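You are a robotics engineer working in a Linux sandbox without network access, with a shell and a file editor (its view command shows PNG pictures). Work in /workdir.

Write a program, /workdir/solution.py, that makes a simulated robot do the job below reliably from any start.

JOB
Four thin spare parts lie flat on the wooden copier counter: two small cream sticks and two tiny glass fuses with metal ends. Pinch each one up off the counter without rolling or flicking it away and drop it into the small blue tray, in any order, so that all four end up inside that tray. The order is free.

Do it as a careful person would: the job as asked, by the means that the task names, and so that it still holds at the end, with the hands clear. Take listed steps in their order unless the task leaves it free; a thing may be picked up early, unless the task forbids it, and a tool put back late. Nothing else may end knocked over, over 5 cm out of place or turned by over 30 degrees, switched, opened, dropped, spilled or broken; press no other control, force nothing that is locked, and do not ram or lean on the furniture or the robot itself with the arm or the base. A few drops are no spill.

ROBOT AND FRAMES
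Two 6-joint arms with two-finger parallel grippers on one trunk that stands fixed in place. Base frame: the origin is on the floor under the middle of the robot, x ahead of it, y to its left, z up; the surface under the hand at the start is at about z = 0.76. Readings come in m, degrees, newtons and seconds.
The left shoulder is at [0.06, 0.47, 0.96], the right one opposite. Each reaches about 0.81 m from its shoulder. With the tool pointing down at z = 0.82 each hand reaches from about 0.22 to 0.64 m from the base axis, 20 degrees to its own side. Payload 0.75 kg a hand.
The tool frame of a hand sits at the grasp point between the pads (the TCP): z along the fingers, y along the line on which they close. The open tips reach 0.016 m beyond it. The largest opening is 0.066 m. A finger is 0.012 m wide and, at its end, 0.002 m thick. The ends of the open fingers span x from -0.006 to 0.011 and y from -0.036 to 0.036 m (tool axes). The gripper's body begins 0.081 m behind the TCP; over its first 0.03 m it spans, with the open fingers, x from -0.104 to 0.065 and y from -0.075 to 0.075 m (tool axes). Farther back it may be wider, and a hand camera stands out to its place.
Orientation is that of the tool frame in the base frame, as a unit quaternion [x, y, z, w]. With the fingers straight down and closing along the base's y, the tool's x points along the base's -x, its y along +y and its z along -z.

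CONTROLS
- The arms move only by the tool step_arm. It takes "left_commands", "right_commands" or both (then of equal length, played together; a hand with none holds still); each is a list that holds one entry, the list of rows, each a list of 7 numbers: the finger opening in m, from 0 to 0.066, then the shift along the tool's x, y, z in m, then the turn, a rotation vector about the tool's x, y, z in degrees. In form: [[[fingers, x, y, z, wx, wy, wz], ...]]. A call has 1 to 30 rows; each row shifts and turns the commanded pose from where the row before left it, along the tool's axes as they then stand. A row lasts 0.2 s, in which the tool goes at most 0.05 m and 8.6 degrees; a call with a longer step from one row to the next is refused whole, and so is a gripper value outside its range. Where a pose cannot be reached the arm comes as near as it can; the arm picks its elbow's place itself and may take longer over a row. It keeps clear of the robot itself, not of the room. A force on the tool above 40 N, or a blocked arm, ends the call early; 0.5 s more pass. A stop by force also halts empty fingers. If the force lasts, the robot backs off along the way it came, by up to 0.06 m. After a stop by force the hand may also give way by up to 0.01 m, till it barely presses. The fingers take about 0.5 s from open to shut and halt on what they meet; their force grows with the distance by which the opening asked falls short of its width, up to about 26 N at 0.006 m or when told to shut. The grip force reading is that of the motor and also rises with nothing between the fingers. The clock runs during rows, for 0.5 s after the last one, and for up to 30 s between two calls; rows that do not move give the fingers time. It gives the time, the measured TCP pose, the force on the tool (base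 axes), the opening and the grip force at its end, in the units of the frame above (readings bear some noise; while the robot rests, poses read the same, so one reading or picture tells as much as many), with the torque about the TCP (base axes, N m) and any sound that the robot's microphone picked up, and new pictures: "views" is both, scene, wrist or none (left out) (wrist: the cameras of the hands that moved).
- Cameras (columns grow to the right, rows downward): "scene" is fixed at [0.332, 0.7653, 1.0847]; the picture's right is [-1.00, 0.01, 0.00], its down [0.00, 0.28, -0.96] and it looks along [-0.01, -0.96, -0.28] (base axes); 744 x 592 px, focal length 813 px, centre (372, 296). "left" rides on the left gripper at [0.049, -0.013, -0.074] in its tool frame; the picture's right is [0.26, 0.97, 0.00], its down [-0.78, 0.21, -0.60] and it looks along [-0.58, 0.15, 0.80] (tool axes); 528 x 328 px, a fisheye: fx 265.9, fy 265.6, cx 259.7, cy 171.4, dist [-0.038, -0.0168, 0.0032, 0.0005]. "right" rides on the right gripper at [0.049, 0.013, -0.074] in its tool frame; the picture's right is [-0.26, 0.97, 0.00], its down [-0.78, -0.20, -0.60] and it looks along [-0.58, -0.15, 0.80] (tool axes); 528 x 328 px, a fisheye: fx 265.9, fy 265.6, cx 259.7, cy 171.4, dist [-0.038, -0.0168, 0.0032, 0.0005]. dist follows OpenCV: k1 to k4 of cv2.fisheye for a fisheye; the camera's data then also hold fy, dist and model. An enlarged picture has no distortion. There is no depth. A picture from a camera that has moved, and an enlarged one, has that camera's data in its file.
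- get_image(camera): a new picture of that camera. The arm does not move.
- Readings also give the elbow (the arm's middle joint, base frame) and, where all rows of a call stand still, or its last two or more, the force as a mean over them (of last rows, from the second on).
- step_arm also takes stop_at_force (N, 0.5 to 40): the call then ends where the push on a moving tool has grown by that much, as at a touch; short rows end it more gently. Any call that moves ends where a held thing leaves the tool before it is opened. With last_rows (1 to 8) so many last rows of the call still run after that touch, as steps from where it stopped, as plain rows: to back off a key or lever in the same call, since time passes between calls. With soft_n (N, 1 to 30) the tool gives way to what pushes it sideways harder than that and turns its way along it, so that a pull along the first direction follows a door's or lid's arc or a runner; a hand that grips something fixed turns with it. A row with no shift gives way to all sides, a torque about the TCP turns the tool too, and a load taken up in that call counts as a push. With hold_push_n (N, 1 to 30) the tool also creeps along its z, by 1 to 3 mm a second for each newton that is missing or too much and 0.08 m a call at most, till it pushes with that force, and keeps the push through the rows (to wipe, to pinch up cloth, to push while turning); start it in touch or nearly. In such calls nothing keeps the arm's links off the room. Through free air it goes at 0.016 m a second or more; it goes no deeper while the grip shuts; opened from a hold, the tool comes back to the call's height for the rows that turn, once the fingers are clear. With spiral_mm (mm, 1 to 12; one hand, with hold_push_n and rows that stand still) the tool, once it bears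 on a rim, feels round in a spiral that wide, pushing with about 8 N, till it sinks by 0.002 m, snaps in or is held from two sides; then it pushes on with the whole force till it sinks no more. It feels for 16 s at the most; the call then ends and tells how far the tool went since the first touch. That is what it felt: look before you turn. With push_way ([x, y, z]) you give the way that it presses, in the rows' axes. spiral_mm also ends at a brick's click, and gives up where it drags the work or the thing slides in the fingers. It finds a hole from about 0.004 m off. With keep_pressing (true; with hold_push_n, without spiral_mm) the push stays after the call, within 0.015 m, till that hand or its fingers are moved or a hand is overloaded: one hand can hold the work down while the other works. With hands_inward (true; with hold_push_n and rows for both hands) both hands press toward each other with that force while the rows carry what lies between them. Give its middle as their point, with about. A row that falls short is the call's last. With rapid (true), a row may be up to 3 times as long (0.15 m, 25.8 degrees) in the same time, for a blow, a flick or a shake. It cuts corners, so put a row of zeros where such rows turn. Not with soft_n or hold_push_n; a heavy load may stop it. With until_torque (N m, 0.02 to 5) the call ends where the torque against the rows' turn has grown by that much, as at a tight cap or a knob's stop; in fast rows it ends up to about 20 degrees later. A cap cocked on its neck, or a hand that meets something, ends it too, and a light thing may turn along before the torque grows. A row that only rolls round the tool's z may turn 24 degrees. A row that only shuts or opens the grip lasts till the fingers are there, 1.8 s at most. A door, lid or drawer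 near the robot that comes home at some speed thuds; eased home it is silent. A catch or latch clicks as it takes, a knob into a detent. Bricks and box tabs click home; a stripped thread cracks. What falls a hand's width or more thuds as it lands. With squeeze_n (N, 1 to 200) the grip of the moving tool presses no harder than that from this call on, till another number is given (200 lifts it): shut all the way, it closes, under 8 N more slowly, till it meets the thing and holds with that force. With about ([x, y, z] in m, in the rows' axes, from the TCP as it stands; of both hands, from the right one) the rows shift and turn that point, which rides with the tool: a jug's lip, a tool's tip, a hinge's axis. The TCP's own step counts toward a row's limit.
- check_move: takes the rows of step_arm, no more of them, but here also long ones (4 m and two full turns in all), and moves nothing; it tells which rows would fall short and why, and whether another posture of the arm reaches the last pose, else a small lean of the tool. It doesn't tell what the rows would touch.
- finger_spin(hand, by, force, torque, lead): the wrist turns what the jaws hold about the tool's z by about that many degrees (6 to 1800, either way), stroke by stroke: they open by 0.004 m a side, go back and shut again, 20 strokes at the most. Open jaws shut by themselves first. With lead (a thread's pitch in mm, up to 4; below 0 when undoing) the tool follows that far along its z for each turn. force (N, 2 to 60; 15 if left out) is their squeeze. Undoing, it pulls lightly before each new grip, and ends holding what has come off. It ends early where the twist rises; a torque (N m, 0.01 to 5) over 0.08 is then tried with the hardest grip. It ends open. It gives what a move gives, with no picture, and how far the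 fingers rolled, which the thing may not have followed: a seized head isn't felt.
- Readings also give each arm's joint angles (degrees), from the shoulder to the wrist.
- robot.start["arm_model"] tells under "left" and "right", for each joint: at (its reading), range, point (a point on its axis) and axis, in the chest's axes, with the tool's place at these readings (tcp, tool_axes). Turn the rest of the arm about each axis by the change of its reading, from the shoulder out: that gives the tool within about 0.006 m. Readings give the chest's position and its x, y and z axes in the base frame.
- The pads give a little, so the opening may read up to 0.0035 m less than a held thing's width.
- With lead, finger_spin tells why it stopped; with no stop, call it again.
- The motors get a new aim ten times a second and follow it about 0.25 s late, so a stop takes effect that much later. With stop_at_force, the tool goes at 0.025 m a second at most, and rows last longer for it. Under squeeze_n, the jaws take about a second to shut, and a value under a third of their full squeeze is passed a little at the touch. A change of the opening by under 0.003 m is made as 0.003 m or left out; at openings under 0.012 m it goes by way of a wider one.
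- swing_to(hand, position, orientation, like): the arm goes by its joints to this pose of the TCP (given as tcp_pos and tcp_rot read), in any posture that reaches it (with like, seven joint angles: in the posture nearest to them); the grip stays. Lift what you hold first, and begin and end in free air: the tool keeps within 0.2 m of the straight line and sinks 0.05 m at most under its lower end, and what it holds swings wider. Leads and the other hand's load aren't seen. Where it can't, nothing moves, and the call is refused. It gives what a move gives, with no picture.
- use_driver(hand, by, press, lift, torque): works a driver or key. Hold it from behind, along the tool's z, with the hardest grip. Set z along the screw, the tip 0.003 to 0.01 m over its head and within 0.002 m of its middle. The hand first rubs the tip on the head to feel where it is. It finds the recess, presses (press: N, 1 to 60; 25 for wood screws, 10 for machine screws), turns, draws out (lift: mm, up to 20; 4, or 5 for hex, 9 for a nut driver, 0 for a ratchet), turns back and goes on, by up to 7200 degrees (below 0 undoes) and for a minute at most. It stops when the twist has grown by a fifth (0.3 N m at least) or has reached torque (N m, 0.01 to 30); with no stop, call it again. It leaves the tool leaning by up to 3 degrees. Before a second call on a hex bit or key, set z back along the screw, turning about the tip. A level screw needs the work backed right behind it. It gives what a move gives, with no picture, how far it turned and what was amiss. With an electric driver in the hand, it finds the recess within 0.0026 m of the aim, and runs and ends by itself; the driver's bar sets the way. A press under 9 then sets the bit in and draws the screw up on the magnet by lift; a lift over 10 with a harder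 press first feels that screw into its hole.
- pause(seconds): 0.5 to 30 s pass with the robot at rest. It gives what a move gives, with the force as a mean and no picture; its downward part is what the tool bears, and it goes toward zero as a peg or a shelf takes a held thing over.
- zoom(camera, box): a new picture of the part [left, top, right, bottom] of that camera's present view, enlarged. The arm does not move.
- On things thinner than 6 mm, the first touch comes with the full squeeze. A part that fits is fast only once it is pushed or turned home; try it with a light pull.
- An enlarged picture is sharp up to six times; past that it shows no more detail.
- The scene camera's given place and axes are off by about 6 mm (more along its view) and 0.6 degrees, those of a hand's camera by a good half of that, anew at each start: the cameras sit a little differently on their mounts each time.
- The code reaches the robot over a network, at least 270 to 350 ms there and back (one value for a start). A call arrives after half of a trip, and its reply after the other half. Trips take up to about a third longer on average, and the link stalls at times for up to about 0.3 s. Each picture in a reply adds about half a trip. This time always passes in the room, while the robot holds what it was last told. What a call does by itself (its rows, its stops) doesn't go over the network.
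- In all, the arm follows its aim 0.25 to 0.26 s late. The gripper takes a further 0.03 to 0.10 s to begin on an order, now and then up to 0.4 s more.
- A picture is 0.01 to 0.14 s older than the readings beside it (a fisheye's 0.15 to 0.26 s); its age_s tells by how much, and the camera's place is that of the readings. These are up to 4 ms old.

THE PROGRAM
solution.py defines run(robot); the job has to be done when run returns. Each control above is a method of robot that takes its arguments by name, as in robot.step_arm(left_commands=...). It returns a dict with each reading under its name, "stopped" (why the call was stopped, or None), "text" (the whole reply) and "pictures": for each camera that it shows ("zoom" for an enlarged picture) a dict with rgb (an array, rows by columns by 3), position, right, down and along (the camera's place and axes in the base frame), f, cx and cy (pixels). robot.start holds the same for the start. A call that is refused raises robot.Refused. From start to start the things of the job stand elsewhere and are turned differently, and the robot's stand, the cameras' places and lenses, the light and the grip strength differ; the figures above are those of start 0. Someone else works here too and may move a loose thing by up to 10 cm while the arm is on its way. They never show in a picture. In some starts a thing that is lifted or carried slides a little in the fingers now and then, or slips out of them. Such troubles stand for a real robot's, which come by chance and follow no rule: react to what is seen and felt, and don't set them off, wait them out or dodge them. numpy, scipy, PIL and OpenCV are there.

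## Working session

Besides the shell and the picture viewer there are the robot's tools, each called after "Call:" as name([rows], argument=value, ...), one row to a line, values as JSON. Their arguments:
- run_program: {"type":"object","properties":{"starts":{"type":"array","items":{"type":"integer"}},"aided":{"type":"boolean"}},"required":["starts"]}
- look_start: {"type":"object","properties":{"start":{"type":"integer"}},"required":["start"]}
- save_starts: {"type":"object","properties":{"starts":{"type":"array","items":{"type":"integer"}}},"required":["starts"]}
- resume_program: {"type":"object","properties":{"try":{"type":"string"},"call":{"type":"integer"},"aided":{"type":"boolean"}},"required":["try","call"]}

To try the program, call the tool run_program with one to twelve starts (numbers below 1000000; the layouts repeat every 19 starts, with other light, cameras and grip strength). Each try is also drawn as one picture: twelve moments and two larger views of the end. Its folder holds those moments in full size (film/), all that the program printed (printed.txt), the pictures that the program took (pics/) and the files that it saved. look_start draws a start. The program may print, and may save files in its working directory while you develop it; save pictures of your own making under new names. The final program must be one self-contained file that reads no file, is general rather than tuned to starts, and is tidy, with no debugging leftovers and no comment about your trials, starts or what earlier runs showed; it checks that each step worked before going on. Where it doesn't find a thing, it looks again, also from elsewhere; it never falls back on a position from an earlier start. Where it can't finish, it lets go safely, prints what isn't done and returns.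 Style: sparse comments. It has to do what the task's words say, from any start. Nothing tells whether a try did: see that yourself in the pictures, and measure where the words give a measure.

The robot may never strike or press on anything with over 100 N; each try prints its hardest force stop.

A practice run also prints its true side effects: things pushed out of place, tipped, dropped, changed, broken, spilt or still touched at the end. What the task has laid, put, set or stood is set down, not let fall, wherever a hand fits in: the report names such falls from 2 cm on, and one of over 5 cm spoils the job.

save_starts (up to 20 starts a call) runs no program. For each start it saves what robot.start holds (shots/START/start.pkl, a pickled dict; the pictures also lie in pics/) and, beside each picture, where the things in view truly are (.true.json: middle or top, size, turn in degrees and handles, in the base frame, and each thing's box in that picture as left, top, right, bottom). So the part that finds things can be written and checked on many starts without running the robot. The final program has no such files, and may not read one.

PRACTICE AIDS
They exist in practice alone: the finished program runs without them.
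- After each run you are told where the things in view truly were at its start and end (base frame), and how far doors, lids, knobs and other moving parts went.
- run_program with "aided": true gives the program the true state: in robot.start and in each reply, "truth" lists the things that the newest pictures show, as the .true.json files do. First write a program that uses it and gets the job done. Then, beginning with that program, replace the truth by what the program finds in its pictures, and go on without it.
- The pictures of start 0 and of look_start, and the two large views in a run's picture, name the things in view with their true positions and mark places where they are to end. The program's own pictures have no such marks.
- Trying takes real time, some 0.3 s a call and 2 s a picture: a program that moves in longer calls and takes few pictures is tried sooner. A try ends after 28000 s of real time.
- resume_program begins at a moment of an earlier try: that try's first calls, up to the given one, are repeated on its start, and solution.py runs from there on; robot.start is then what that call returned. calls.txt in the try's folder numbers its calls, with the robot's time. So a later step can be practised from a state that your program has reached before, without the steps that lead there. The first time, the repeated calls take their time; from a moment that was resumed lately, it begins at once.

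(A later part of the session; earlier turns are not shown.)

```bash
cd /workdir; cat src/c_arm.py src/d_plan.py
```

```text
class Arm:
    """One arm. Its hand's pose is the true one: the readings, set right by the gauge."""

    def __init__(self, robot, side):
        self.robot, self.side, self.sign = robot, side, 1 if side == "left" else -1
        self.shoulder = np.array([0.06, 0.47 * self.sign, 0.96])
        self.twist, self.rise = Rot.identity(), 0.0
        self.lens = np.array([0.049, -0.013 * self.sign, -0.0735]) - PINCH_POINT
        mount = Rot.align_vectors([[0.256 * self.sign, 0.9667, 0], [-0.577, 0.153 * self.sign, 0.802]], [[1, 0, 0], UP])
        self.mount = mount[0].as_matrix()
        self.way = np.zeros(6)
        self.picture = robot.start["pictures"][side]
        self.read(robot.start)
        self.command, self.opening = self.reading, OPEN
        self.tray, self.lens_found = None, False

    def read(self, reply):
        self.reading = np.array(reply[f"{self.side}_tcp_pos"]), Rot.from_quat(reply[f"{self.side}_tcp_rot"])
        self.width = reply[f"{self.side}_grip_width"]

    def wrist(self, position, rotation):
        return position - HAND * rotation.apply(UP) - self.shoulder

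    def joints(self, position, rotation):
        x, y, z = self.wrist(position, rotation)
        reach = min(np.linalg.norm([x, y, z]), UPPER_ARM + FOREARM - 0.001)
        bend = np.arccos((reach ** 2 - UPPER_ARM ** 2 - FOREARM ** 2) / (2 * UPPER_ARM * FOREARM))
        lift = np.arctan2(z, np.hypot(x, y)) + np.arctan2(FOREARM * np.sin(bend), UPPER_ARM + FOREARM * np.cos(bend))
        forearm = Rot.from_euler("ZY", [np.arctan2(y, x), bend - lift])
        wrist = (forearm.inv() * rotation * Rot.from_euler("y", -np.pi / 2)).as_euler("XYX")
        return np.array([np.arctan2(y, x), lift, bend, *wrist])

    def pose(self, joints):
        waist, lift, bend = joints[:3]
        out, up = UPPER_ARM * unit(lift) + FOREARM * unit(lift - bend)
        rotation = Rot.from_euler("ZY", [waist, bend - lift]) * Rot.from_euler("XYX", joints[3:])
        rotation = rotation * Rot.from_euler("y", np.pi / 2)
        return self.shoulder + np.r_[out * unit(waist), up] + HAND * rotation.apply(UP), rotation

    def error(self, position, rotation):
        """How the hand is turned from its reading; this swings along with the waist."""
        wrist = self.wrist(position, rotation)
        waist = swing(np.arctan2(wrist[..., 1], wrist[..., 0]))
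        return waist * self.twist * waist.inv()

    def correct(self, turn, rise):
        wrist = self.wrist(*self.reading)
        waist = swing(np.arctan2(wrist[1], wrist[0]))
        self.twist, self.rise = waist.inv() * turn * waist * self.twist, self.rise + rise

    def hand(self):
        rotation = self.error(*self.reading) * self.reading[1]
        return self.reading[0] + UP * self.rise + rotation.apply(PINCH_POINT), rotation

    def reading_for(self, tip, rotation):
        position, read = tip - UP * self.rise - rotation.apply(PINCH_POINT), rotation
        for _ in range(3):
            read = self.error(position, read).inv() * rotation
        return position, read

    def reach(self, tip, rotation):
        return np.linalg.norm(self.wrist(*self.reading_for(tip, rotation)), axis=-1)

    def bearing(self, point):
        return np.arctan2(point[..., 1] - self.shoulder[1], point[..., 0] - self.shoulder[0])

    def outward(self, tip, angle):
        """The turn that points the fingers away from the shoulder."""
        axis = swing(self.bearing(tip)).apply([0, -1, 0])
        return Rot.from_rotvec(axis * np.asarray(angle)[..., None])

    def eased(self, tip, rotation):
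        """The rotation, leaned outward as far as an easy reach needs."""
        for angle in np.radians(np.arange(0, 50, 2)):
            leaned = self.outward(tip, angle) * rotation
            if self.reach(tip, leaned) < EASY_REACH:
                return leaned
        raise Setback("it is out of reach")

    def follow(self, poses, opening=None, rest=0, **options):
        self.opening = self.opening if opening is None else float(np.clip(opening, 0, OPEN))
        rows, (position, rotation) = [], self.command
        for goal, goal_rotation in poses:
            shift, turn = goal - position, (rotation.inv() * goal_rotation).as_rotvec()
            count = int(max(np.linalg.norm(shift) / 0.045, np.linalg.norm(turn) / 0.14)) + 1
            for _ in range(count):
                rows.append([self.opening, *rotation.inv().apply(shift / count).tolist(), *np.degrees(turn / count).tolist()])
                rotation = rotation * Rot.from_rotvec(turn / count)
            position = goal
        rows += [[self.opening] + [0.0] * 6] * rest
        for first in range(0, len(rows), 30):
            reply = self.robot.step_arm(**{f"{self.side}_commands": [rows[first:first + 30]]}, **options)
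            self.read(reply)
            if reply["stopped"]:
                self.command, self.way = self.reading, np.zeros(6)
                raise Setback(f"the {self.side} arm was stopped: {reply['stopped']}")
        self.command = position, rotation

    def move(self, tip, rotation, opening=None, pace=0.03):
        """Go straight to a hand pose, leading each joint by the lag that its friction gives it."""
        ends = self.reading, self.reading_for(tip, rotation)
        first, last = (self.joints(*end) for end in ends)
        start, goal = (p + r.apply(PINCH_POINT) for p, r in ends)
        count = int(max(np.linalg.norm(goal - start) / pace, np.abs(last - first).max() / 0.12)) + 1
        poses, farthest, lag = [], first, first - self.joints(*self.command)
        for share in np.arange(1, count + 1) / count:
            turned = self.pose(first + share * (last - first))[1]
            joints = self.joints(start + share * (goal - start) - turned.apply(PINCH_POINT), turned)
            way = np.sign(joints - farthest)
            back = (way != self.way) & (np.abs(joints - farthest) > REVERSAL)
            self.way[back], lag[back] = way[back], np.where(way > 0, LAG_RISING, LAG_FALLING)[back]
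            farthest = np.where(way == self.way, joints, farthest)
            poses.append(self.pose(joints - lag))
        self.follow(poses, opening, rest=int(count > 2))

    def sink(self, tip, rotation, depth):
        """A small step down that also makes up most of the sideways miss."""
        now = self.hand()[0]
        self.move(now + np.r_[0.7 * (tip - now)[:2], -depth], rotation, pace=0.006)

    def ease_off(self, height):
        self.follow([(self.command[0] + UP * height, self.command[1])])

    def lift(self, height):
        tip, rotation = self.hand()
        if tip[2] < COUNTER + 0.025:
            clear = tip + rotation.apply(UP) * (COUNTER + 0.03 - tip[2]) / rotation.apply(UP)[2]
            self.move(clear, rotation, pace=0.008)
            tip = clear
        if tip[2] < COUNTER + height - 0.01:
            tip = above(tip[:2], height)
            self.move(tip, self.eased(tip, rotation), pace=0.02)

    def travel(self, tip, rotation, opening=None):
        """Go to a pose by way of a safe height."""
        self.lift(TRAVEL)
        over = above(tip[:2], max(TRAVEL, tip[2] - COUNTER))
        self.move(over, self.eased(over, rotation), opening)
        if abs(self.width - self.opening) > 0.004:
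            self.follow([], rest=2)
        if tip[2] < over[2] - 0.002:
            self.move(tip, rotation, pace=0.02)

    def overlook(self, xy, height, yaw):
        """Hover with open fingers so that the camera has this spot in the clear part of its view."""
        for angle in np.radians(np.arange(0, 50, 2)):
            rotation = self.outward(above(xy), angle) * swing(yaw) * DOWN
            ray, lens = rotation.apply([-0.3, 0, 1]), rotation.apply(self.lens)
            tip = above(xy - lens[:2] + ray[:2] * (height + lens[2]) / ray[2], height)
            if self.reach(tip, rotation) < EASY_REACH:
                return self.travel(tip, rotation, OPEN)
        raise Setback("it can't be looked at from above")

    def view(self, picture):
        tip, rotation = self.hand()
        knuckles = [[0.017, self.width / 2 + 0.055, -0.065], [-0.04, self.width / 2 + 0.055, -0.075]]
        fingers = [np.vstack([finger_points(self.width, side, (0, 0.056, 0.075)), np.multiply(knuckles, [1, side, 1])])
                   for side in (-1, 1)]
        return View(picture, tip + rotation.apply(self.lens), rotation.as_matrix() @ self.mount,
                    [tip + rotation.apply(finger) for finger in fingers])

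    def zoom(self, points):
        reply = self.robot.zoom(camera=self.side, box=self.view(self.picture).box(points))
        return self.view(reply["pictures"]["zoom"])

    def look(self, xy, half):
        return self.zoom(above(grid(xy, np.broadcast_to(half, 2), np.min(half) / 2).reshape(-1, 2)))

    def find_lens(self):
        if self.lens_found:
            return
        tip, rotation = self.hand()
        around = list(product((-0.016, 0.022), (-self.width / 2 - 0.016, self.width / 2 + 0.016), (0,)))
        picture = self.zoom(tip + rotation.apply(around)).picture
        lens = lens_by_fingertips(View(picture, self.lens, self.mount), self.width)
        if lens is not None:
            self.lens, self.lens_found = lens, True


def hand_points(opening):
    """Points on the fingers and under the rails and cameras, and the extra room that each one asks for."""
    heights = (0, 0.004, 0.008, 0.012, 0.016, 0.02, 0.026, 0.033, 0.042, 0.056, 0.075)
    body = [*product((-0.03, 0.03), (-0.078, 0, 0.078), (-0.09,)), *product((0.065,), (-0.035, 0.035), (-0.08,)),
            *product((-0.12,), (-0.06, 0.06), (-0.115,))]
    points = np.vstack([finger_points(opening, -1, heights), finger_points(opening, 1, heights), body])
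    return points, -0.06 * points[:, 2]


def clearance(points, tray, parts=(), hollow=False):
    height = points[..., 2] - COUNTER
    beside = tray.distance(points[..., :2])
    gap = np.maximum(np.maximum(beside, -beside - TRAY_WALL) if hollow else beside, height - TRAY_RIM)
    for part in parts:
        gap = np.minimum(gap, np.maximum(part.distance(points[..., :2]), height - part.size[2] - 0.004))
    return gap


def shortfall(gap, wanted):
    return np.maximum(wanted - gap, 0) / 0.001


def strain(arm, tips, rotations):
    """The cost of reaching these poses; infinite where the arm can't."""
    reach = arm.reach(tips, rotations)
    ahead = rotations.apply([-1, 0, 0])
    spin = np.abs(wrap(np.arctan2(ahead[:, 1], ahead[:, 0]) - arm.bearing(tips)))
    outward, sideways, _ = swing(-arm.bearing(tips)).apply(rotations.apply(UP)).T
    cost = (outward / np.where(outward > 0, 0.35, 0.2)) ** 2 + (sideways / 0.3) ** 2
    cost += 0.5 * (spin / (np.pi / 2)) ** 2 + 0.1 * shortfall(-reach, -EASY_REACH)
    return np.where((reach < FULL_REACH) & (spin < np.radians(150)), cost, np.inf)


@dataclass
class Pinch:
    yaw: float
    skew: float
    tilt: Rot
    offset: np.ndarray
    width: float
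    opening: float
    cost: float

    def holds(self, width):
        return -0.0045 < width - self.width < 0.003

    def pose(self, part, height=0.0):
        """The hand's pose for this part, drawn back along the fingers to a height."""
        heading = swing(self.yaw + wrap(part.yaw - self.yaw, np.pi / 2))
        rotation = heading * self.tilt
        along = rotation.apply(UP)
        return above(part.xy) + heading.apply(self.offset) + along * height / along[2], rotation


def plan_pinch(arm, part, others, clutter=None, failed=()):
    """The best way to pinch a part, by its sides or by its ends, shunning the yaws that failed; None if none is safe."""
    best = None
    for skew, quarter, play in product((0, 0.2, -0.2, 0.4, -0.4), range(4), (0.014, 0.009)):
        yaw, by_ends = part.yaw + quarter * np.pi / 2, quarter % 2
        least = 3 * by_ends + 2 * (play < 0.01) + 10 * abs(skew) + 4 * sum(abs(wrap(yaw - f)) < 0.5 for f in failed)
        if (by_ends and skew) or (best and best.cost <= least):
            continue
        width = part.size[1 - by_ends]
        opening = width + play + 0.014 * abs(skew)
        shifts = np.linspace(-1, 1, 5) * 0.003 if by_ends else np.linspace(-1, 1, 7) * (part.size[0] / 2 - 0.008)
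        most_roll = np.arcsin(0.8 * part.size[2] / (width + opening))
        lean, roll, shift = np.array(list(product(np.radians(np.arange(-30, 46, 5)),
                                                  np.linspace(-1, 1, 3 if by_ends else 5) * most_roll, shifts))).T
        tilts = swing(skew) * Rot.from_euler("YX", np.c_[-lean, roll]) * DOWN
        offsets = np.c_[np.outer(shift, [1, 0]) + np.outer(0.003 * np.clip(lean / 0.26, -1, 1), unit(skew)),
                        0.005 * np.abs(np.sin(lean)) + opening / 2 * np.abs(np.sin(roll))]
        tips, rotations = above(part.xy) + swing(yaw).apply(offsets), swing(yaw) * tilts
        cost = least + strain(arm, tips, rotations) + 2 * (roll / most_roll) ** 2
        cost += (1 + 3 * by_ends) * (shift / shifts[-1]) ** 2
        points, extra = hand_points(opening)
        points = tips[:, None] + points @ rotations.as_matrix().transpose(0, 2, 1)
        gap = (clearance(points, arm.tray, others) - extra).min(1)
        cost += np.where(gap > -0.004, 0.5 * shortfall(gap, 0.005) ** 2, np.inf)
        if clutter:
            cost += np.minimum(0.15 * shortfall((clutter.clearance(points) - extra).min(1), 0.005) ** 2, 40)
        i = cost.argmin()
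        if cost[i] < (best.cost if best else np.inf):
            best = Pinch(yaw, skew, tilts[int(i)], offsets[i], width, opening, cost[i])
    return best


def plan_release(arm, held, opening, inside):
    """The hand's pose that has the held points just over a free spot of the tray's floor."""
    spots = grid(arm.tray.xy, TRAY_HALF - 0.025, 0.012, arm.tray.yaw).reshape(-1, 2)
    ahead = arm.hand()[1].apply([-1, 0, 0])
    now = np.arctan2(ahead[1], ahead[0])
    hand, extra = hand_points(opening)
    best = np.inf, None
    for yaw, lean in product(now + np.radians(np.arange(-180, 180, 15)), np.radians(np.arange(-10, 41, 5))):
        rotation = arm.outward(above(arm.tray.xy), lean) * swing(yaw) * DOWN
        load, points = rotation.apply(held), rotation.apply(hand)
        height = TRAY_FLOOR + 0.005 - min(load[:, 2].min(), points[:, 2].min())
        tips = above(spots - load[:, :2].mean(0), height)
        cost = strain(arm, tips, Rot.concatenate([rotation] * len(tips)))
        cost += 200 * (height + load[:, 2].mean()) + 0.3 * abs(wrap(yaw - now))
        if cost.min() > best[0]:
            continue
        wall = np.minimum((clearance(tips[:, None] + points, arm.tray, hollow=True) - extra).min(1),
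                          -TRAY_WALL - arm.tray.distance((tips[:, None] + load)[..., :2]).max(1))
        cost += np.where(wall > 0.002, 0.1 * shortfall(wall, 0.011) ** 2, np.inf)
        low = tips[:, None, :2] + np.vstack([load, points[hand[:, 2] == 0]])[:, :2]
        for part in inside:
            cost += 0.04 * shortfall(arm.tray.place(part).distance(low).min(1), 0.008) ** 2
        if cost.min() < best[0]:
            best = cost.min(), (tips[cost.argmin()], rotation)
    if best[1] is None:
        raise Setback("the tray is out of reach")
    return best[1]
```

```bash
cd /workdir; cat src/e_job.py; cat build.sh
```

```text
class Job:
    def __init__(self, robot):
        self.robot = robot
        self.arms = [Arm(robot, "left"), Arm(robot, "right")]
        self.busy = None
        self.loose, self.inside, self.history, self.lifted = [], [], [], 0

    def attempt(self, step, arm, *args):
        """Run a step; after a setback, let go and rise."""
        for _ in range(4):
            try:
                return step(arm, *args)
            except (Setback, self.robot.Refused) as setback:
                print(f"Setback: {setback}")
                step, args = self.let_go, ()

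    def let_go(self, arm):
        if arm.opening == 0:
            arm.follow([], max(arm.width, 0.006) + 0.008, rest=3)
        arm.lift(TRAVEL)

    def park(self, arm):
        arm.travel(above([0.33, 0.33 * arm.sign], 0.22), DOWN, OPEN)

    def use(self, arm):
        if self.busy not in (arm, None):
            self.attempt(self.park, self.busy)
            if arm.tray and self.busy.tray and arm.tray.shift(self.busy.tray) > 0.025:
                arm.tray = self.busy.tray
        self.busy = arm

    def scene_tray(self):
        return find_tray(View(self.robot.get_image(camera="scene")["pictures"]["scene"]))

    def gauge(self, arm, scene=None):
        """Look at the tray from above: where it is, what lies in it and how the hand really stands."""
        guess = arm.tray = arm.tray or scene
        for turn in (0, 0, 0.9, -0.9, 0):
            spot = guess.xy if guess else AREA.mean(0) + [0, 0.15 * turn]
            arm.overlook(spot, 0.15, arm.bearing(spot) + turn)
            arm.find_lens()
            view = arm.look(spot, 0.1)
            rough = match_tray(view, guess)
            found = rough and gauge_by_tray(view, arm.reading[0] + UP * arm.rise, rough)
            if found:
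                tilt, rise, tray = found
                turn = wrap(scene.yaw - tray.yaw, np.pi) if scene else 0
                turn, pivot = turn * (abs(turn) < 0.14), arm.reading[0][:2]
                arm.correct(swing(turn) * tilt, rise)
                arm.tray = Tray(pivot + turn2(turn) @ (tray.xy - pivot), tray.yaw + turn)
                self.inside = tray_contents(arm.view(view.picture), arm.tray)
                return
            guess = rough or self.scene_tray()
            arm.tray = guess or arm.tray
        raise Setback("the tray can't be made out")

    def note(self, arm, parts):
        for part in sorted(parts, key=lambda p: p.misfit):
            twins = [p for p in self.loose if np.linalg.norm(part.xy - p.xy) < 0.015]
            if arm.tray.distance(part.xy) > 0 and all(part.misfit < p.misfit for p in twins):
                self.loose = [p for p in self.loose if p not in twins] + [part]

    def survey(self, arm, x, y, height, yaw):
        tip = above([x, y * arm.sign], height)
        arm.travel(tip, arm.eased(tip, swing(yaw * arm.sign) * DOWN), OPEN)
        centre, half = np.array([min(x + 0.13, 0.58), y * arm.sign]), np.array([0.22, 0.17])
        self.note(arm, find_parts(arm.look(centre, half), centre, half))

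    def look_around(self, arm, spot):
        for turn in (0, 0.9):
            arm.overlook(spot, 0.2, arm.bearing(spot) + turn * arm.sign)
            self.note(arm, find_parts(arm.look(spot, 0.12), spot, (0.13, 0.13)))

    def sight(self, arm, part, half, slack, kind=None):
        """Measure the part anew, within a slack across the line of sight; also gives the view and the other parts."""
        view = arm.look(part.xy, half)
        parts = [p for p in find_parts(view, part.xy, (half, half), kind) if arm.tray.distance(p.xy) > 0]
        ray = above(part.xy) - view.position

        def stray(p):
            return np.linalg.norm(np.cross(above(p.xy) - view.position, ray)) / np.linalg.norm(ray) / slack

        found = min((p for p in parts if stray(p) < 1), key=lambda p: stray(p) + p.misfit, default=None)
        if not found:
            raise Setback("the part isn't where it was seen")
        return found, view, [p for p in parts if p is not found]

    def approach(self, arm, part):
        """Plan the pinch from above and hover over the part with the fingers set for it."""
        earlier = self.tries(part, arm)
        self.history.append(Try(arm, part.xy))
        arm.overlook(part.xy, TRAVEL, arm.bearing(part.xy) + (0, 0.9, -0.9)[len(earlier) % 3])
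        part, view, others = self.sight(arm, part, 0.07, 0.04)
        arm.tray = find_tray(view, arm.tray) or arm.tray
        clutter = Clutter(view, part.xy, others + [part], arm.tray)
        pinch = plan_pinch(arm, part, others, clutter, [t.yaw for t in earlier])
        if not pinch:
            raise Setback("there is no room to pinch the part")
        self.history[-1].yaw = pinch.yaw
        arm.travel(*pinch.pose(part, 0.045), pinch.opening)
        seen = self.sight(arm, part, 0.04, 0.014, part.kind)[0]
        if abs(wrap(seen.yaw - part.yaw, np.pi)) > 0.3:
            raise Setback("the part has turned")
        return seen, pinch, clutter

    def touch_down(self, arm, pinch, part, step=0.0025):
        """Sink in small steps till the fingertips stay behind on the counter, then ease the push."""
        level = pinch.pose(part)[0][2]
        heights = [arm.hand()[0][2] - level]
        while heights[-1] > -0.014 and len(heights) < 25:
            arm.sink(*pinch.pose(part, max(heights[-1] - step, 0)), step)
            heights.append(arm.hand()[0][2] - level)
            steps = 2 if heights[-1] < 0.0015 else 4
            if len(heights) > steps and np.ptp(heights[-1 - steps:]) < 0.0012:
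                if heights[-1] > 0.01:
                    raise Setback("a fingertip met something above the counter")
                arm.ease_off((steps - 1) * step)
                return heights[-1]
        raise Setback("the fingertips didn't meet the counter")

    def line_up(self, arm, pinch, part):
        """Bring the fingertips down on the counter on either side of the part."""
        for _ in range(3):
            arm.move(*pinch.pose(part, 0.018), pace=0.012)
            part = self.sight(arm, part, 0.032, 0.008, part.kind)[0]
            tip, rotation = pinch.pose(part, 0.009)
            arm.sink(tip, rotation, max(arm.hand()[0][2] - tip[2], 0))
            height = self.touch_down(arm, pinch, part)
            with suppress(Setback):  # glare or the hand's own shadow may hide the part here
                part = self.sight(arm, part, 0.032, 0.008, part.kind)[0]
            tip, rotation = arm.hand()
            lens = tip + rotation.apply(arm.lens)
            part.xy = part.xy + (lens[:2] - part.xy) * height / (lens[2] - COUNTER)
            arm.rise -= height
            tip = tip - UP * height
            along, across, _ = np.abs(rotation.inv().apply(tip - pinch.pose(part)[0]))
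            if across < 0.0035 and along < (0.003 if pinch.width > 0.02 else 0.006):
                return part
            arm.lift(0.03)
        raise Setback("the fingers can't be lined up")

    def check_hold(self, arm, pinch):
        if not pinch.holds(arm.width):
            raise Setback("the part isn't held")

    def grip(self, arm, pinch):
        """Shut gently; where the fingertips drag on the counter, ease the push and squeeze harder."""
        for squeeze in SQUEEZES:
            arm.follow([], 0, rest=8, squeeze_n=squeeze)
            if arm.width < pinch.width + 0.001:
                break
            arm.ease_off(0.003)
        self.check_hold(arm, pinch)

    def put(self, arm, pinch, held, clutter):
        opening = pinch.width + 0.008
        for _ in range(5):
            tip, rotation = plan_release(arm, held, opening, self.inside)
            over = above(tip[:2], CARRY + max(0, tip[2] - COUNTER - 0.015))
            if clutter.blocks(arm.hand()[0], over):
                arm.travel(over, rotation)
            else:
                arm.move(over, rotation, pace=0.02)
            self.check_hold(arm, pinch)
            expected, seen = arm.tray, find_tray(arm.look(arm.tray.xy, 0.1), arm.tray)
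            arm.tray = seen or self.scene_tray() or expected
            if seen and seen.shift(expected) < 0.008:
                break
        else:
            raise Setback("the tray isn't under the hand")
        tip[:2] += seen.xy - expected.xy
        arm.move(above(tip[:2], 0.028), rotation, pace=0.012)
        arm.move(tip, rotation, pace=0.008)
        self.check_hold(arm, pinch)
        arm.follow([], opening, rest=3)

    def carry(self, arm, part):
        part, pinch, clutter = self.approach(arm, part)
        rise = arm.rise
        try:
            part = self.line_up(arm, pinch, part)
            held = (arm.hand()[1].inv() * swing(pinch.skew)).apply(part.points() - arm.hand()[0])
            self.grip(arm, pinch)
            arm.lift(CARRY)
        finally:
            arm.rise = rise
        self.lifted += 1
        self.check_hold(arm, pinch)
        try:
            self.put(arm, pinch, held, clutter)
        except Setback:
            if arm.opening == 0 and pinch.holds(arm.width):
                arm.travel(*pinch.pose(part, 0.004))
            raise
        arm.lift(TRAVEL)

    def fetch(self, part):
        def cost(arm):
            pinch = plan_pinch(arm, part, ())
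            return ((pinch.cost if pinch else 100) + 10 * np.linalg.norm(part.xy - arm.shoulder[:2])
                    + 3 * len(self.tries(part, arm)))

        arm = min((arm for arm in self.arms if arm.tray), key=cost)
        self.use(arm)
        self.loose = [p for p in self.loose if np.linalg.norm(p.xy - part.xy) > 0.015]
        count, lifted = len(self.inside), self.lifted
        self.attempt(self.carry, arm, part)
        spot = part.xy
        if self.lifted > lifted:
            spot = arm.hand()[0][:2]
            self.attempt(self.gauge, arm)
        if len(self.inside) <= count and (self.lifted > lifted or part.misfit < 0.75):
            self.attempt(self.look_around, arm, spot)

    def tries(self, part, arm=None):
        return [t for t in self.history if arm in (t.arm, None) and np.linalg.norm(part.xy - t.xy) < 0.02]

    def doubt(self, part):
        return part.misfit + 0.12 * len(self.tries(part))

    def done(self):
        return min(self.lifted, len(self.inside)) >= PARTS

    def search(self, stations, scene):
        for arm in sorted(self.arms, key=lambda arm: arm is not self.busy):
            self.use(arm)
            self.attempt(self.gauge, arm, scene)
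            if self.done():
                return
            for station in stations if arm.tray else ():
                self.attempt(self.survey, arm, *station)

    def run(self):
        for arm in self.arms:
            self.attempt(self.park, arm)
        scene = self.scene_tray()
        for stations, limit in ROUNDS:
            self.search(stations, scene)
            for _ in range(2 * PARTS - len(self.inside)):
                if not self.done() and self.loose and min(map(self.doubt, self.loose)) < limit:
                    self.fetch(min(self.loose, key=self.doubt))
            if self.done():
                break
            scene = None
        self.attempt(self.park, self.busy)
        missing = PARTS - min(self.lifted, len(self.inside))
        print(f"Not done: {missing} of the parts not seen in the tray." if missing > 0 else "All parts are in the tray.")


def run(robot):
    Job(robot).run()
#!/bin/bash
cd /workdir
if [ "$1" = final ]; then cat src/*.py | grep -v "part.dbg" > solution.py; else cat src/*.py $1 dev/z_debug.py > solution.py; fi
python3 -c "import solution" && wc -l solution.py
```

```bash
cd /workdir; cat dev/lib.py dev/show.py dev/z_debug.py dev/summ.py; ls runs | tail -20; ls runs/010_start23 | head -20
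```

```text
import sys,time,pickle,glob,json
exec(''.join(open(f).read() for f in sorted(glob.glob('/workdir/src/*.py'))))
np.set_printoptions(precision=2,suppress=True,linewidth=220)
def views(run):
    V=pickle.load(open(f'/workdir/runs/{run}/views.pkl','rb'))
    for v in V:
        pic=dict(v['va'][0]); pic['rgb']=cv2.imdecode(pic['rgb'],1); v['view']=View(pic,*v['va'][1:])
    return V
def sheet(ims,name='m1',cols=4,size=390):
    ims=[cv2.resize(i,(size,size),interpolation=cv2.INTER_AREA) for i in ims]
    while len(ims)%cols: ims.append(np.zeros_like(ims[0]))
    cv2.imwrite(f'/workdir/pics/{name}.png',np.vstack([np.hstack(ims[i:i+cols]) for i in range(0,len(ims),cols)])[...,::-1])
def label(im,t):
    im=im.copy(); cv2.putText(im,t,(5,22),0,0.7,(0,255,0),2); return im
from lib import *
ims=[];V=None
for a in sys.argv[1:]:
    if 'start' in a: V=views(a); r=a
    else: ims.append(label(V[int(a)]['view'].rgb,f"{r[9:]}:{a} {V[int(a)]['tag'].split('/')[0]}"))
sheet(ims)


# ---------------- development hooks ----------------
import pickle as _pk, traceback as _tb, functools as _ft
np.set_printoptions(precision=1, suppress=True, linewidth=220)
_LOG = open("log.txt", "w"); _VIEWS = []; _ST = {"truth": {}, "n": 0, "t": 0, "reply": None}
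def _log(*a): print(f"[{_ST['n']:3d} t{_ST['t']:.0f}]", *a, file=_LOG, flush=True)
def _fmt(x):
    if isinstance(x, Part): return f"{x.kind}{x.xy*1000} y{np.degrees(x.yaw):.0f} m{x.misfit:.2f} {np.array2string(np.array(getattr(x,'dbg',[0])),precision=2)}"
    if isinstance(x, Tray): return f"tray{x.xy*1000} y{np.degrees(x.yaw):.1f}"
    if isinstance(x, Pinch):
        e = np.degrees((swing(-x.skew) * x.tilt * DOWN.inv()).as_euler("YXZ"))
        return f"pinch yaw{np.degrees(x.yaw):.0f} lean{-e[0]:.0f} roll{e[1]:.0f} skew{x.skew} off{x.offset*1000} w{x.width*1000:.0f} open{x.opening*1000:.0f} cost{x.cost:.1f}"
    if isinstance(x, Arm): return x.side
    if isinstance(x, (View, Clutter, Job)): return "."
    if isinstance(x, Rot): return f"R{np.degrees((x * DOWN.inv()).as_euler('ZYX'))}"
    if isinstance(x, np.ndarray): return str(x * 1000) if x.size < 7 else "arr"
    if isinstance(x, (list, tuple)): return "(" + ", ".join(map(_fmt, x)) + ")"
    if isinstance(x, float): return f"{x:.4f}"
    return str(x)
def _trace(f, name, pre=False):
    @_ft.wraps(f)
    def g(*a, **k):
        if pre: _log(">>", name, _fmt(a))
        try: r = f(*a, **k)
        except Setback as e:
            _log("!!", name, e); raise
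        if not pre or r is not None: _log("  ", name, "->", _fmt(r))
        return r
    return g
for _n in ("find_parts", "find_tray", "plan_pinch", "plan_release", "tray_contents"): globals()[_n] = _trace(globals()[_n], _n)
for _n, _f in list(vars(Job).items()):
    if callable(_f) and _n not in ("__init__", "use", "check_hold", "run", "sight", "scene_tray", "note", "doubt", "done", "tries", "attempt", "search"): setattr(Job, _n, _trace(_f, _n, True))
Clutter.blocks = _trace(Clutter.blocks, 'blocks')
_move = Arm.move
def _m(self, tip, rotation, *a, **k):
    _move(self, tip, rotation, *a, **k); r = _ST["reply"]
    _log("      move", self.side[0], (tip - UP * COUNTER) * 1000, _fmt(rotation), "miss", (self.hand()[0] - tip) * 1000, f"D{self.reach(tip, rotation):.3f}", "F", np.array(r[self.side + "_force"]), f"w{self.width*1000:.1f} g{r[self.side+'_gripper_force']}")
Arm.move = _m
_correct = Arm.correct
def _c(self, turn, rise):
    _correct(self, turn, rise); _log("   correct", self.side, np.degrees(self.twist.as_rotvec()), f"rise{self.rise*1000:.1f}", "lens", self.lens * 1000)
Arm.correct = _c
_zoom = Arm.zoom
def _z(self, points):
    v = _zoom(self, points); import inspect
    tag = "/".join(f.function for f in inspect.stack()[1:9] if f.function not in ("g", "look", "run", "_run", "<module>", "_run_code", "_run_module_code"))
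    pic = dict(v.picture); pic["rgb"] = cv2.imencode(".jpg", pic["rgb"], [cv2.IMWRITE_JPEG_QUALITY, 97, cv2.IMWRITE_JPEG_SAMPLING_FACTOR, cv2.IMWRITE_JPEG_SAMPLING_FACTOR_444])[1]
    _VIEWS.append(dict(n=_ST["n"], tag=tag, side=self.side, va=(pic, v.position, v.axes, v.fingers), tip=self.hand()[0], centre=points.mean(0), tray=self.tray and (self.tray.xy, self.tray.yaw), truth=_ST["reply"].get("truth")))
    _log("      zoom", len(_VIEWS) - 1, tag)
    return v
Arm.zoom = _z
class _Robot:
    def __init__(s, r): s.r, s.start, s.Refused = r, r.start, r.Refused
    def __getattr__(s, name):
        def call(**k):
            o = getattr(s.r, name)(**k); _ST["n"] += 1; _ST["t"] = o.get("t", _ST["t"]); _ST["reply"] = o
            if o.get("stopped"): _log("STOPPED", o["text"][:700])
            if name == "step_arm" and all(not any(row[1:]) for key in k if key.endswith("commands") for row in k[key][0]):
                sd = [key for key in k if key.endswith("commands")][0][:-9]
                _log("      grip", k[sd + "_commands"][0][0][0], "->", o[sd + "_grip_width"], o[sd + "_gripper_force"], o[sd + "_tcp_pos"], o[sd + "_force"])
            if "heard" in o.get("text", "") or "sound" in o.get("text", ""): _log("SOUND", [l for l in o["text"].split("\n") if "sound" in l or "heard" in l])
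            return o
        return call
_run = run
def run(robot):
    try: _run(_Robot(robot))
    except Exception:
        _log(_tb.format_exc()); print(_tb.format_exc()[-600:])
    _log("END"); _pk.dump(_VIEWS, open("views.pkl", "wb"))
import sys,re,glob
for d in sys.argv[1:]:
  for f in sorted(glob.glob(f'/workdir/runs/{d}*/log.txt')):
    print('==',f.split('/')[-2]); L=[l.rstrip() for l in open(f)]; out='';z='';inpick=False;steps=0
    for i,l in enumerate(L):
        b=re.sub(r'\s+',' ',l[l.find(']')+1:]).strip().replace('[ ','[')
        if b.startswith('zoom'): z=b.split()[1]
        if b.startswith('>> approach'):
            print(out) if out else 0; m=re.search(r'(left|right), (\w+\[.*?\]) y(\S+) m(\S+)',b); out=f' {l[1:4]} {m[1][0]} {m[2]} m{m[4]}'; inpick=True
        elif b.startswith('plan_pinch') and inpick: out+=' |'+b[19:]; inpick=False
        elif b.startswith('>> fetch'): inpick=False
        elif b.startswith('>> touch_down'): steps=0
        elif b.startswith('move'): steps+=1; mv=b
        elif b.startswith('touch_down ->'): out+=f' |touch {float(b.split()[-1])*1000:.1f} n{steps} miss'+re.search(r'miss (\[.*?\])',mv)[1]+' Fz'+re.search(r'F \[.* (\S+?) ?\]',mv)[1]
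        elif b.startswith('grip 0.0 '): out+=' |w'+b.split()[3]
        elif b.startswith('!!') and b.split()[1] in ('carry','gauge','survey','park','let_go','look_around'): out+=f' |{b} z{z}'
        elif b.startswith('tray_contents'): out+=f' |in{b.count("[")//2} z{z}'
        elif b.startswith('>> survey') and out[-2:]!='|S': out+=' |S'
        elif b=='blocks -> True': out+=' |HIGH'
        elif b.startswith(('SOUND','Trace')): out+=' |'+b[:100]
    print(out)
008_start0
008_start10
008_start13
008_start17
009_start20
009_start21
009_start22
009_start24
009_start25
009_start31
009_start33
009_start34
010_start23
010_start26
010_start28
010_start30
010_start33
010_start34
010_start35
010_start37
calls.txt
film
film.png
log.txt
pics
printed.txt
solution.py
views.pkl
```

```bash
cd /workdir/dev; python3 show.py 010_start23 7 8 9 10 11 47
```

```text
(no output)
```

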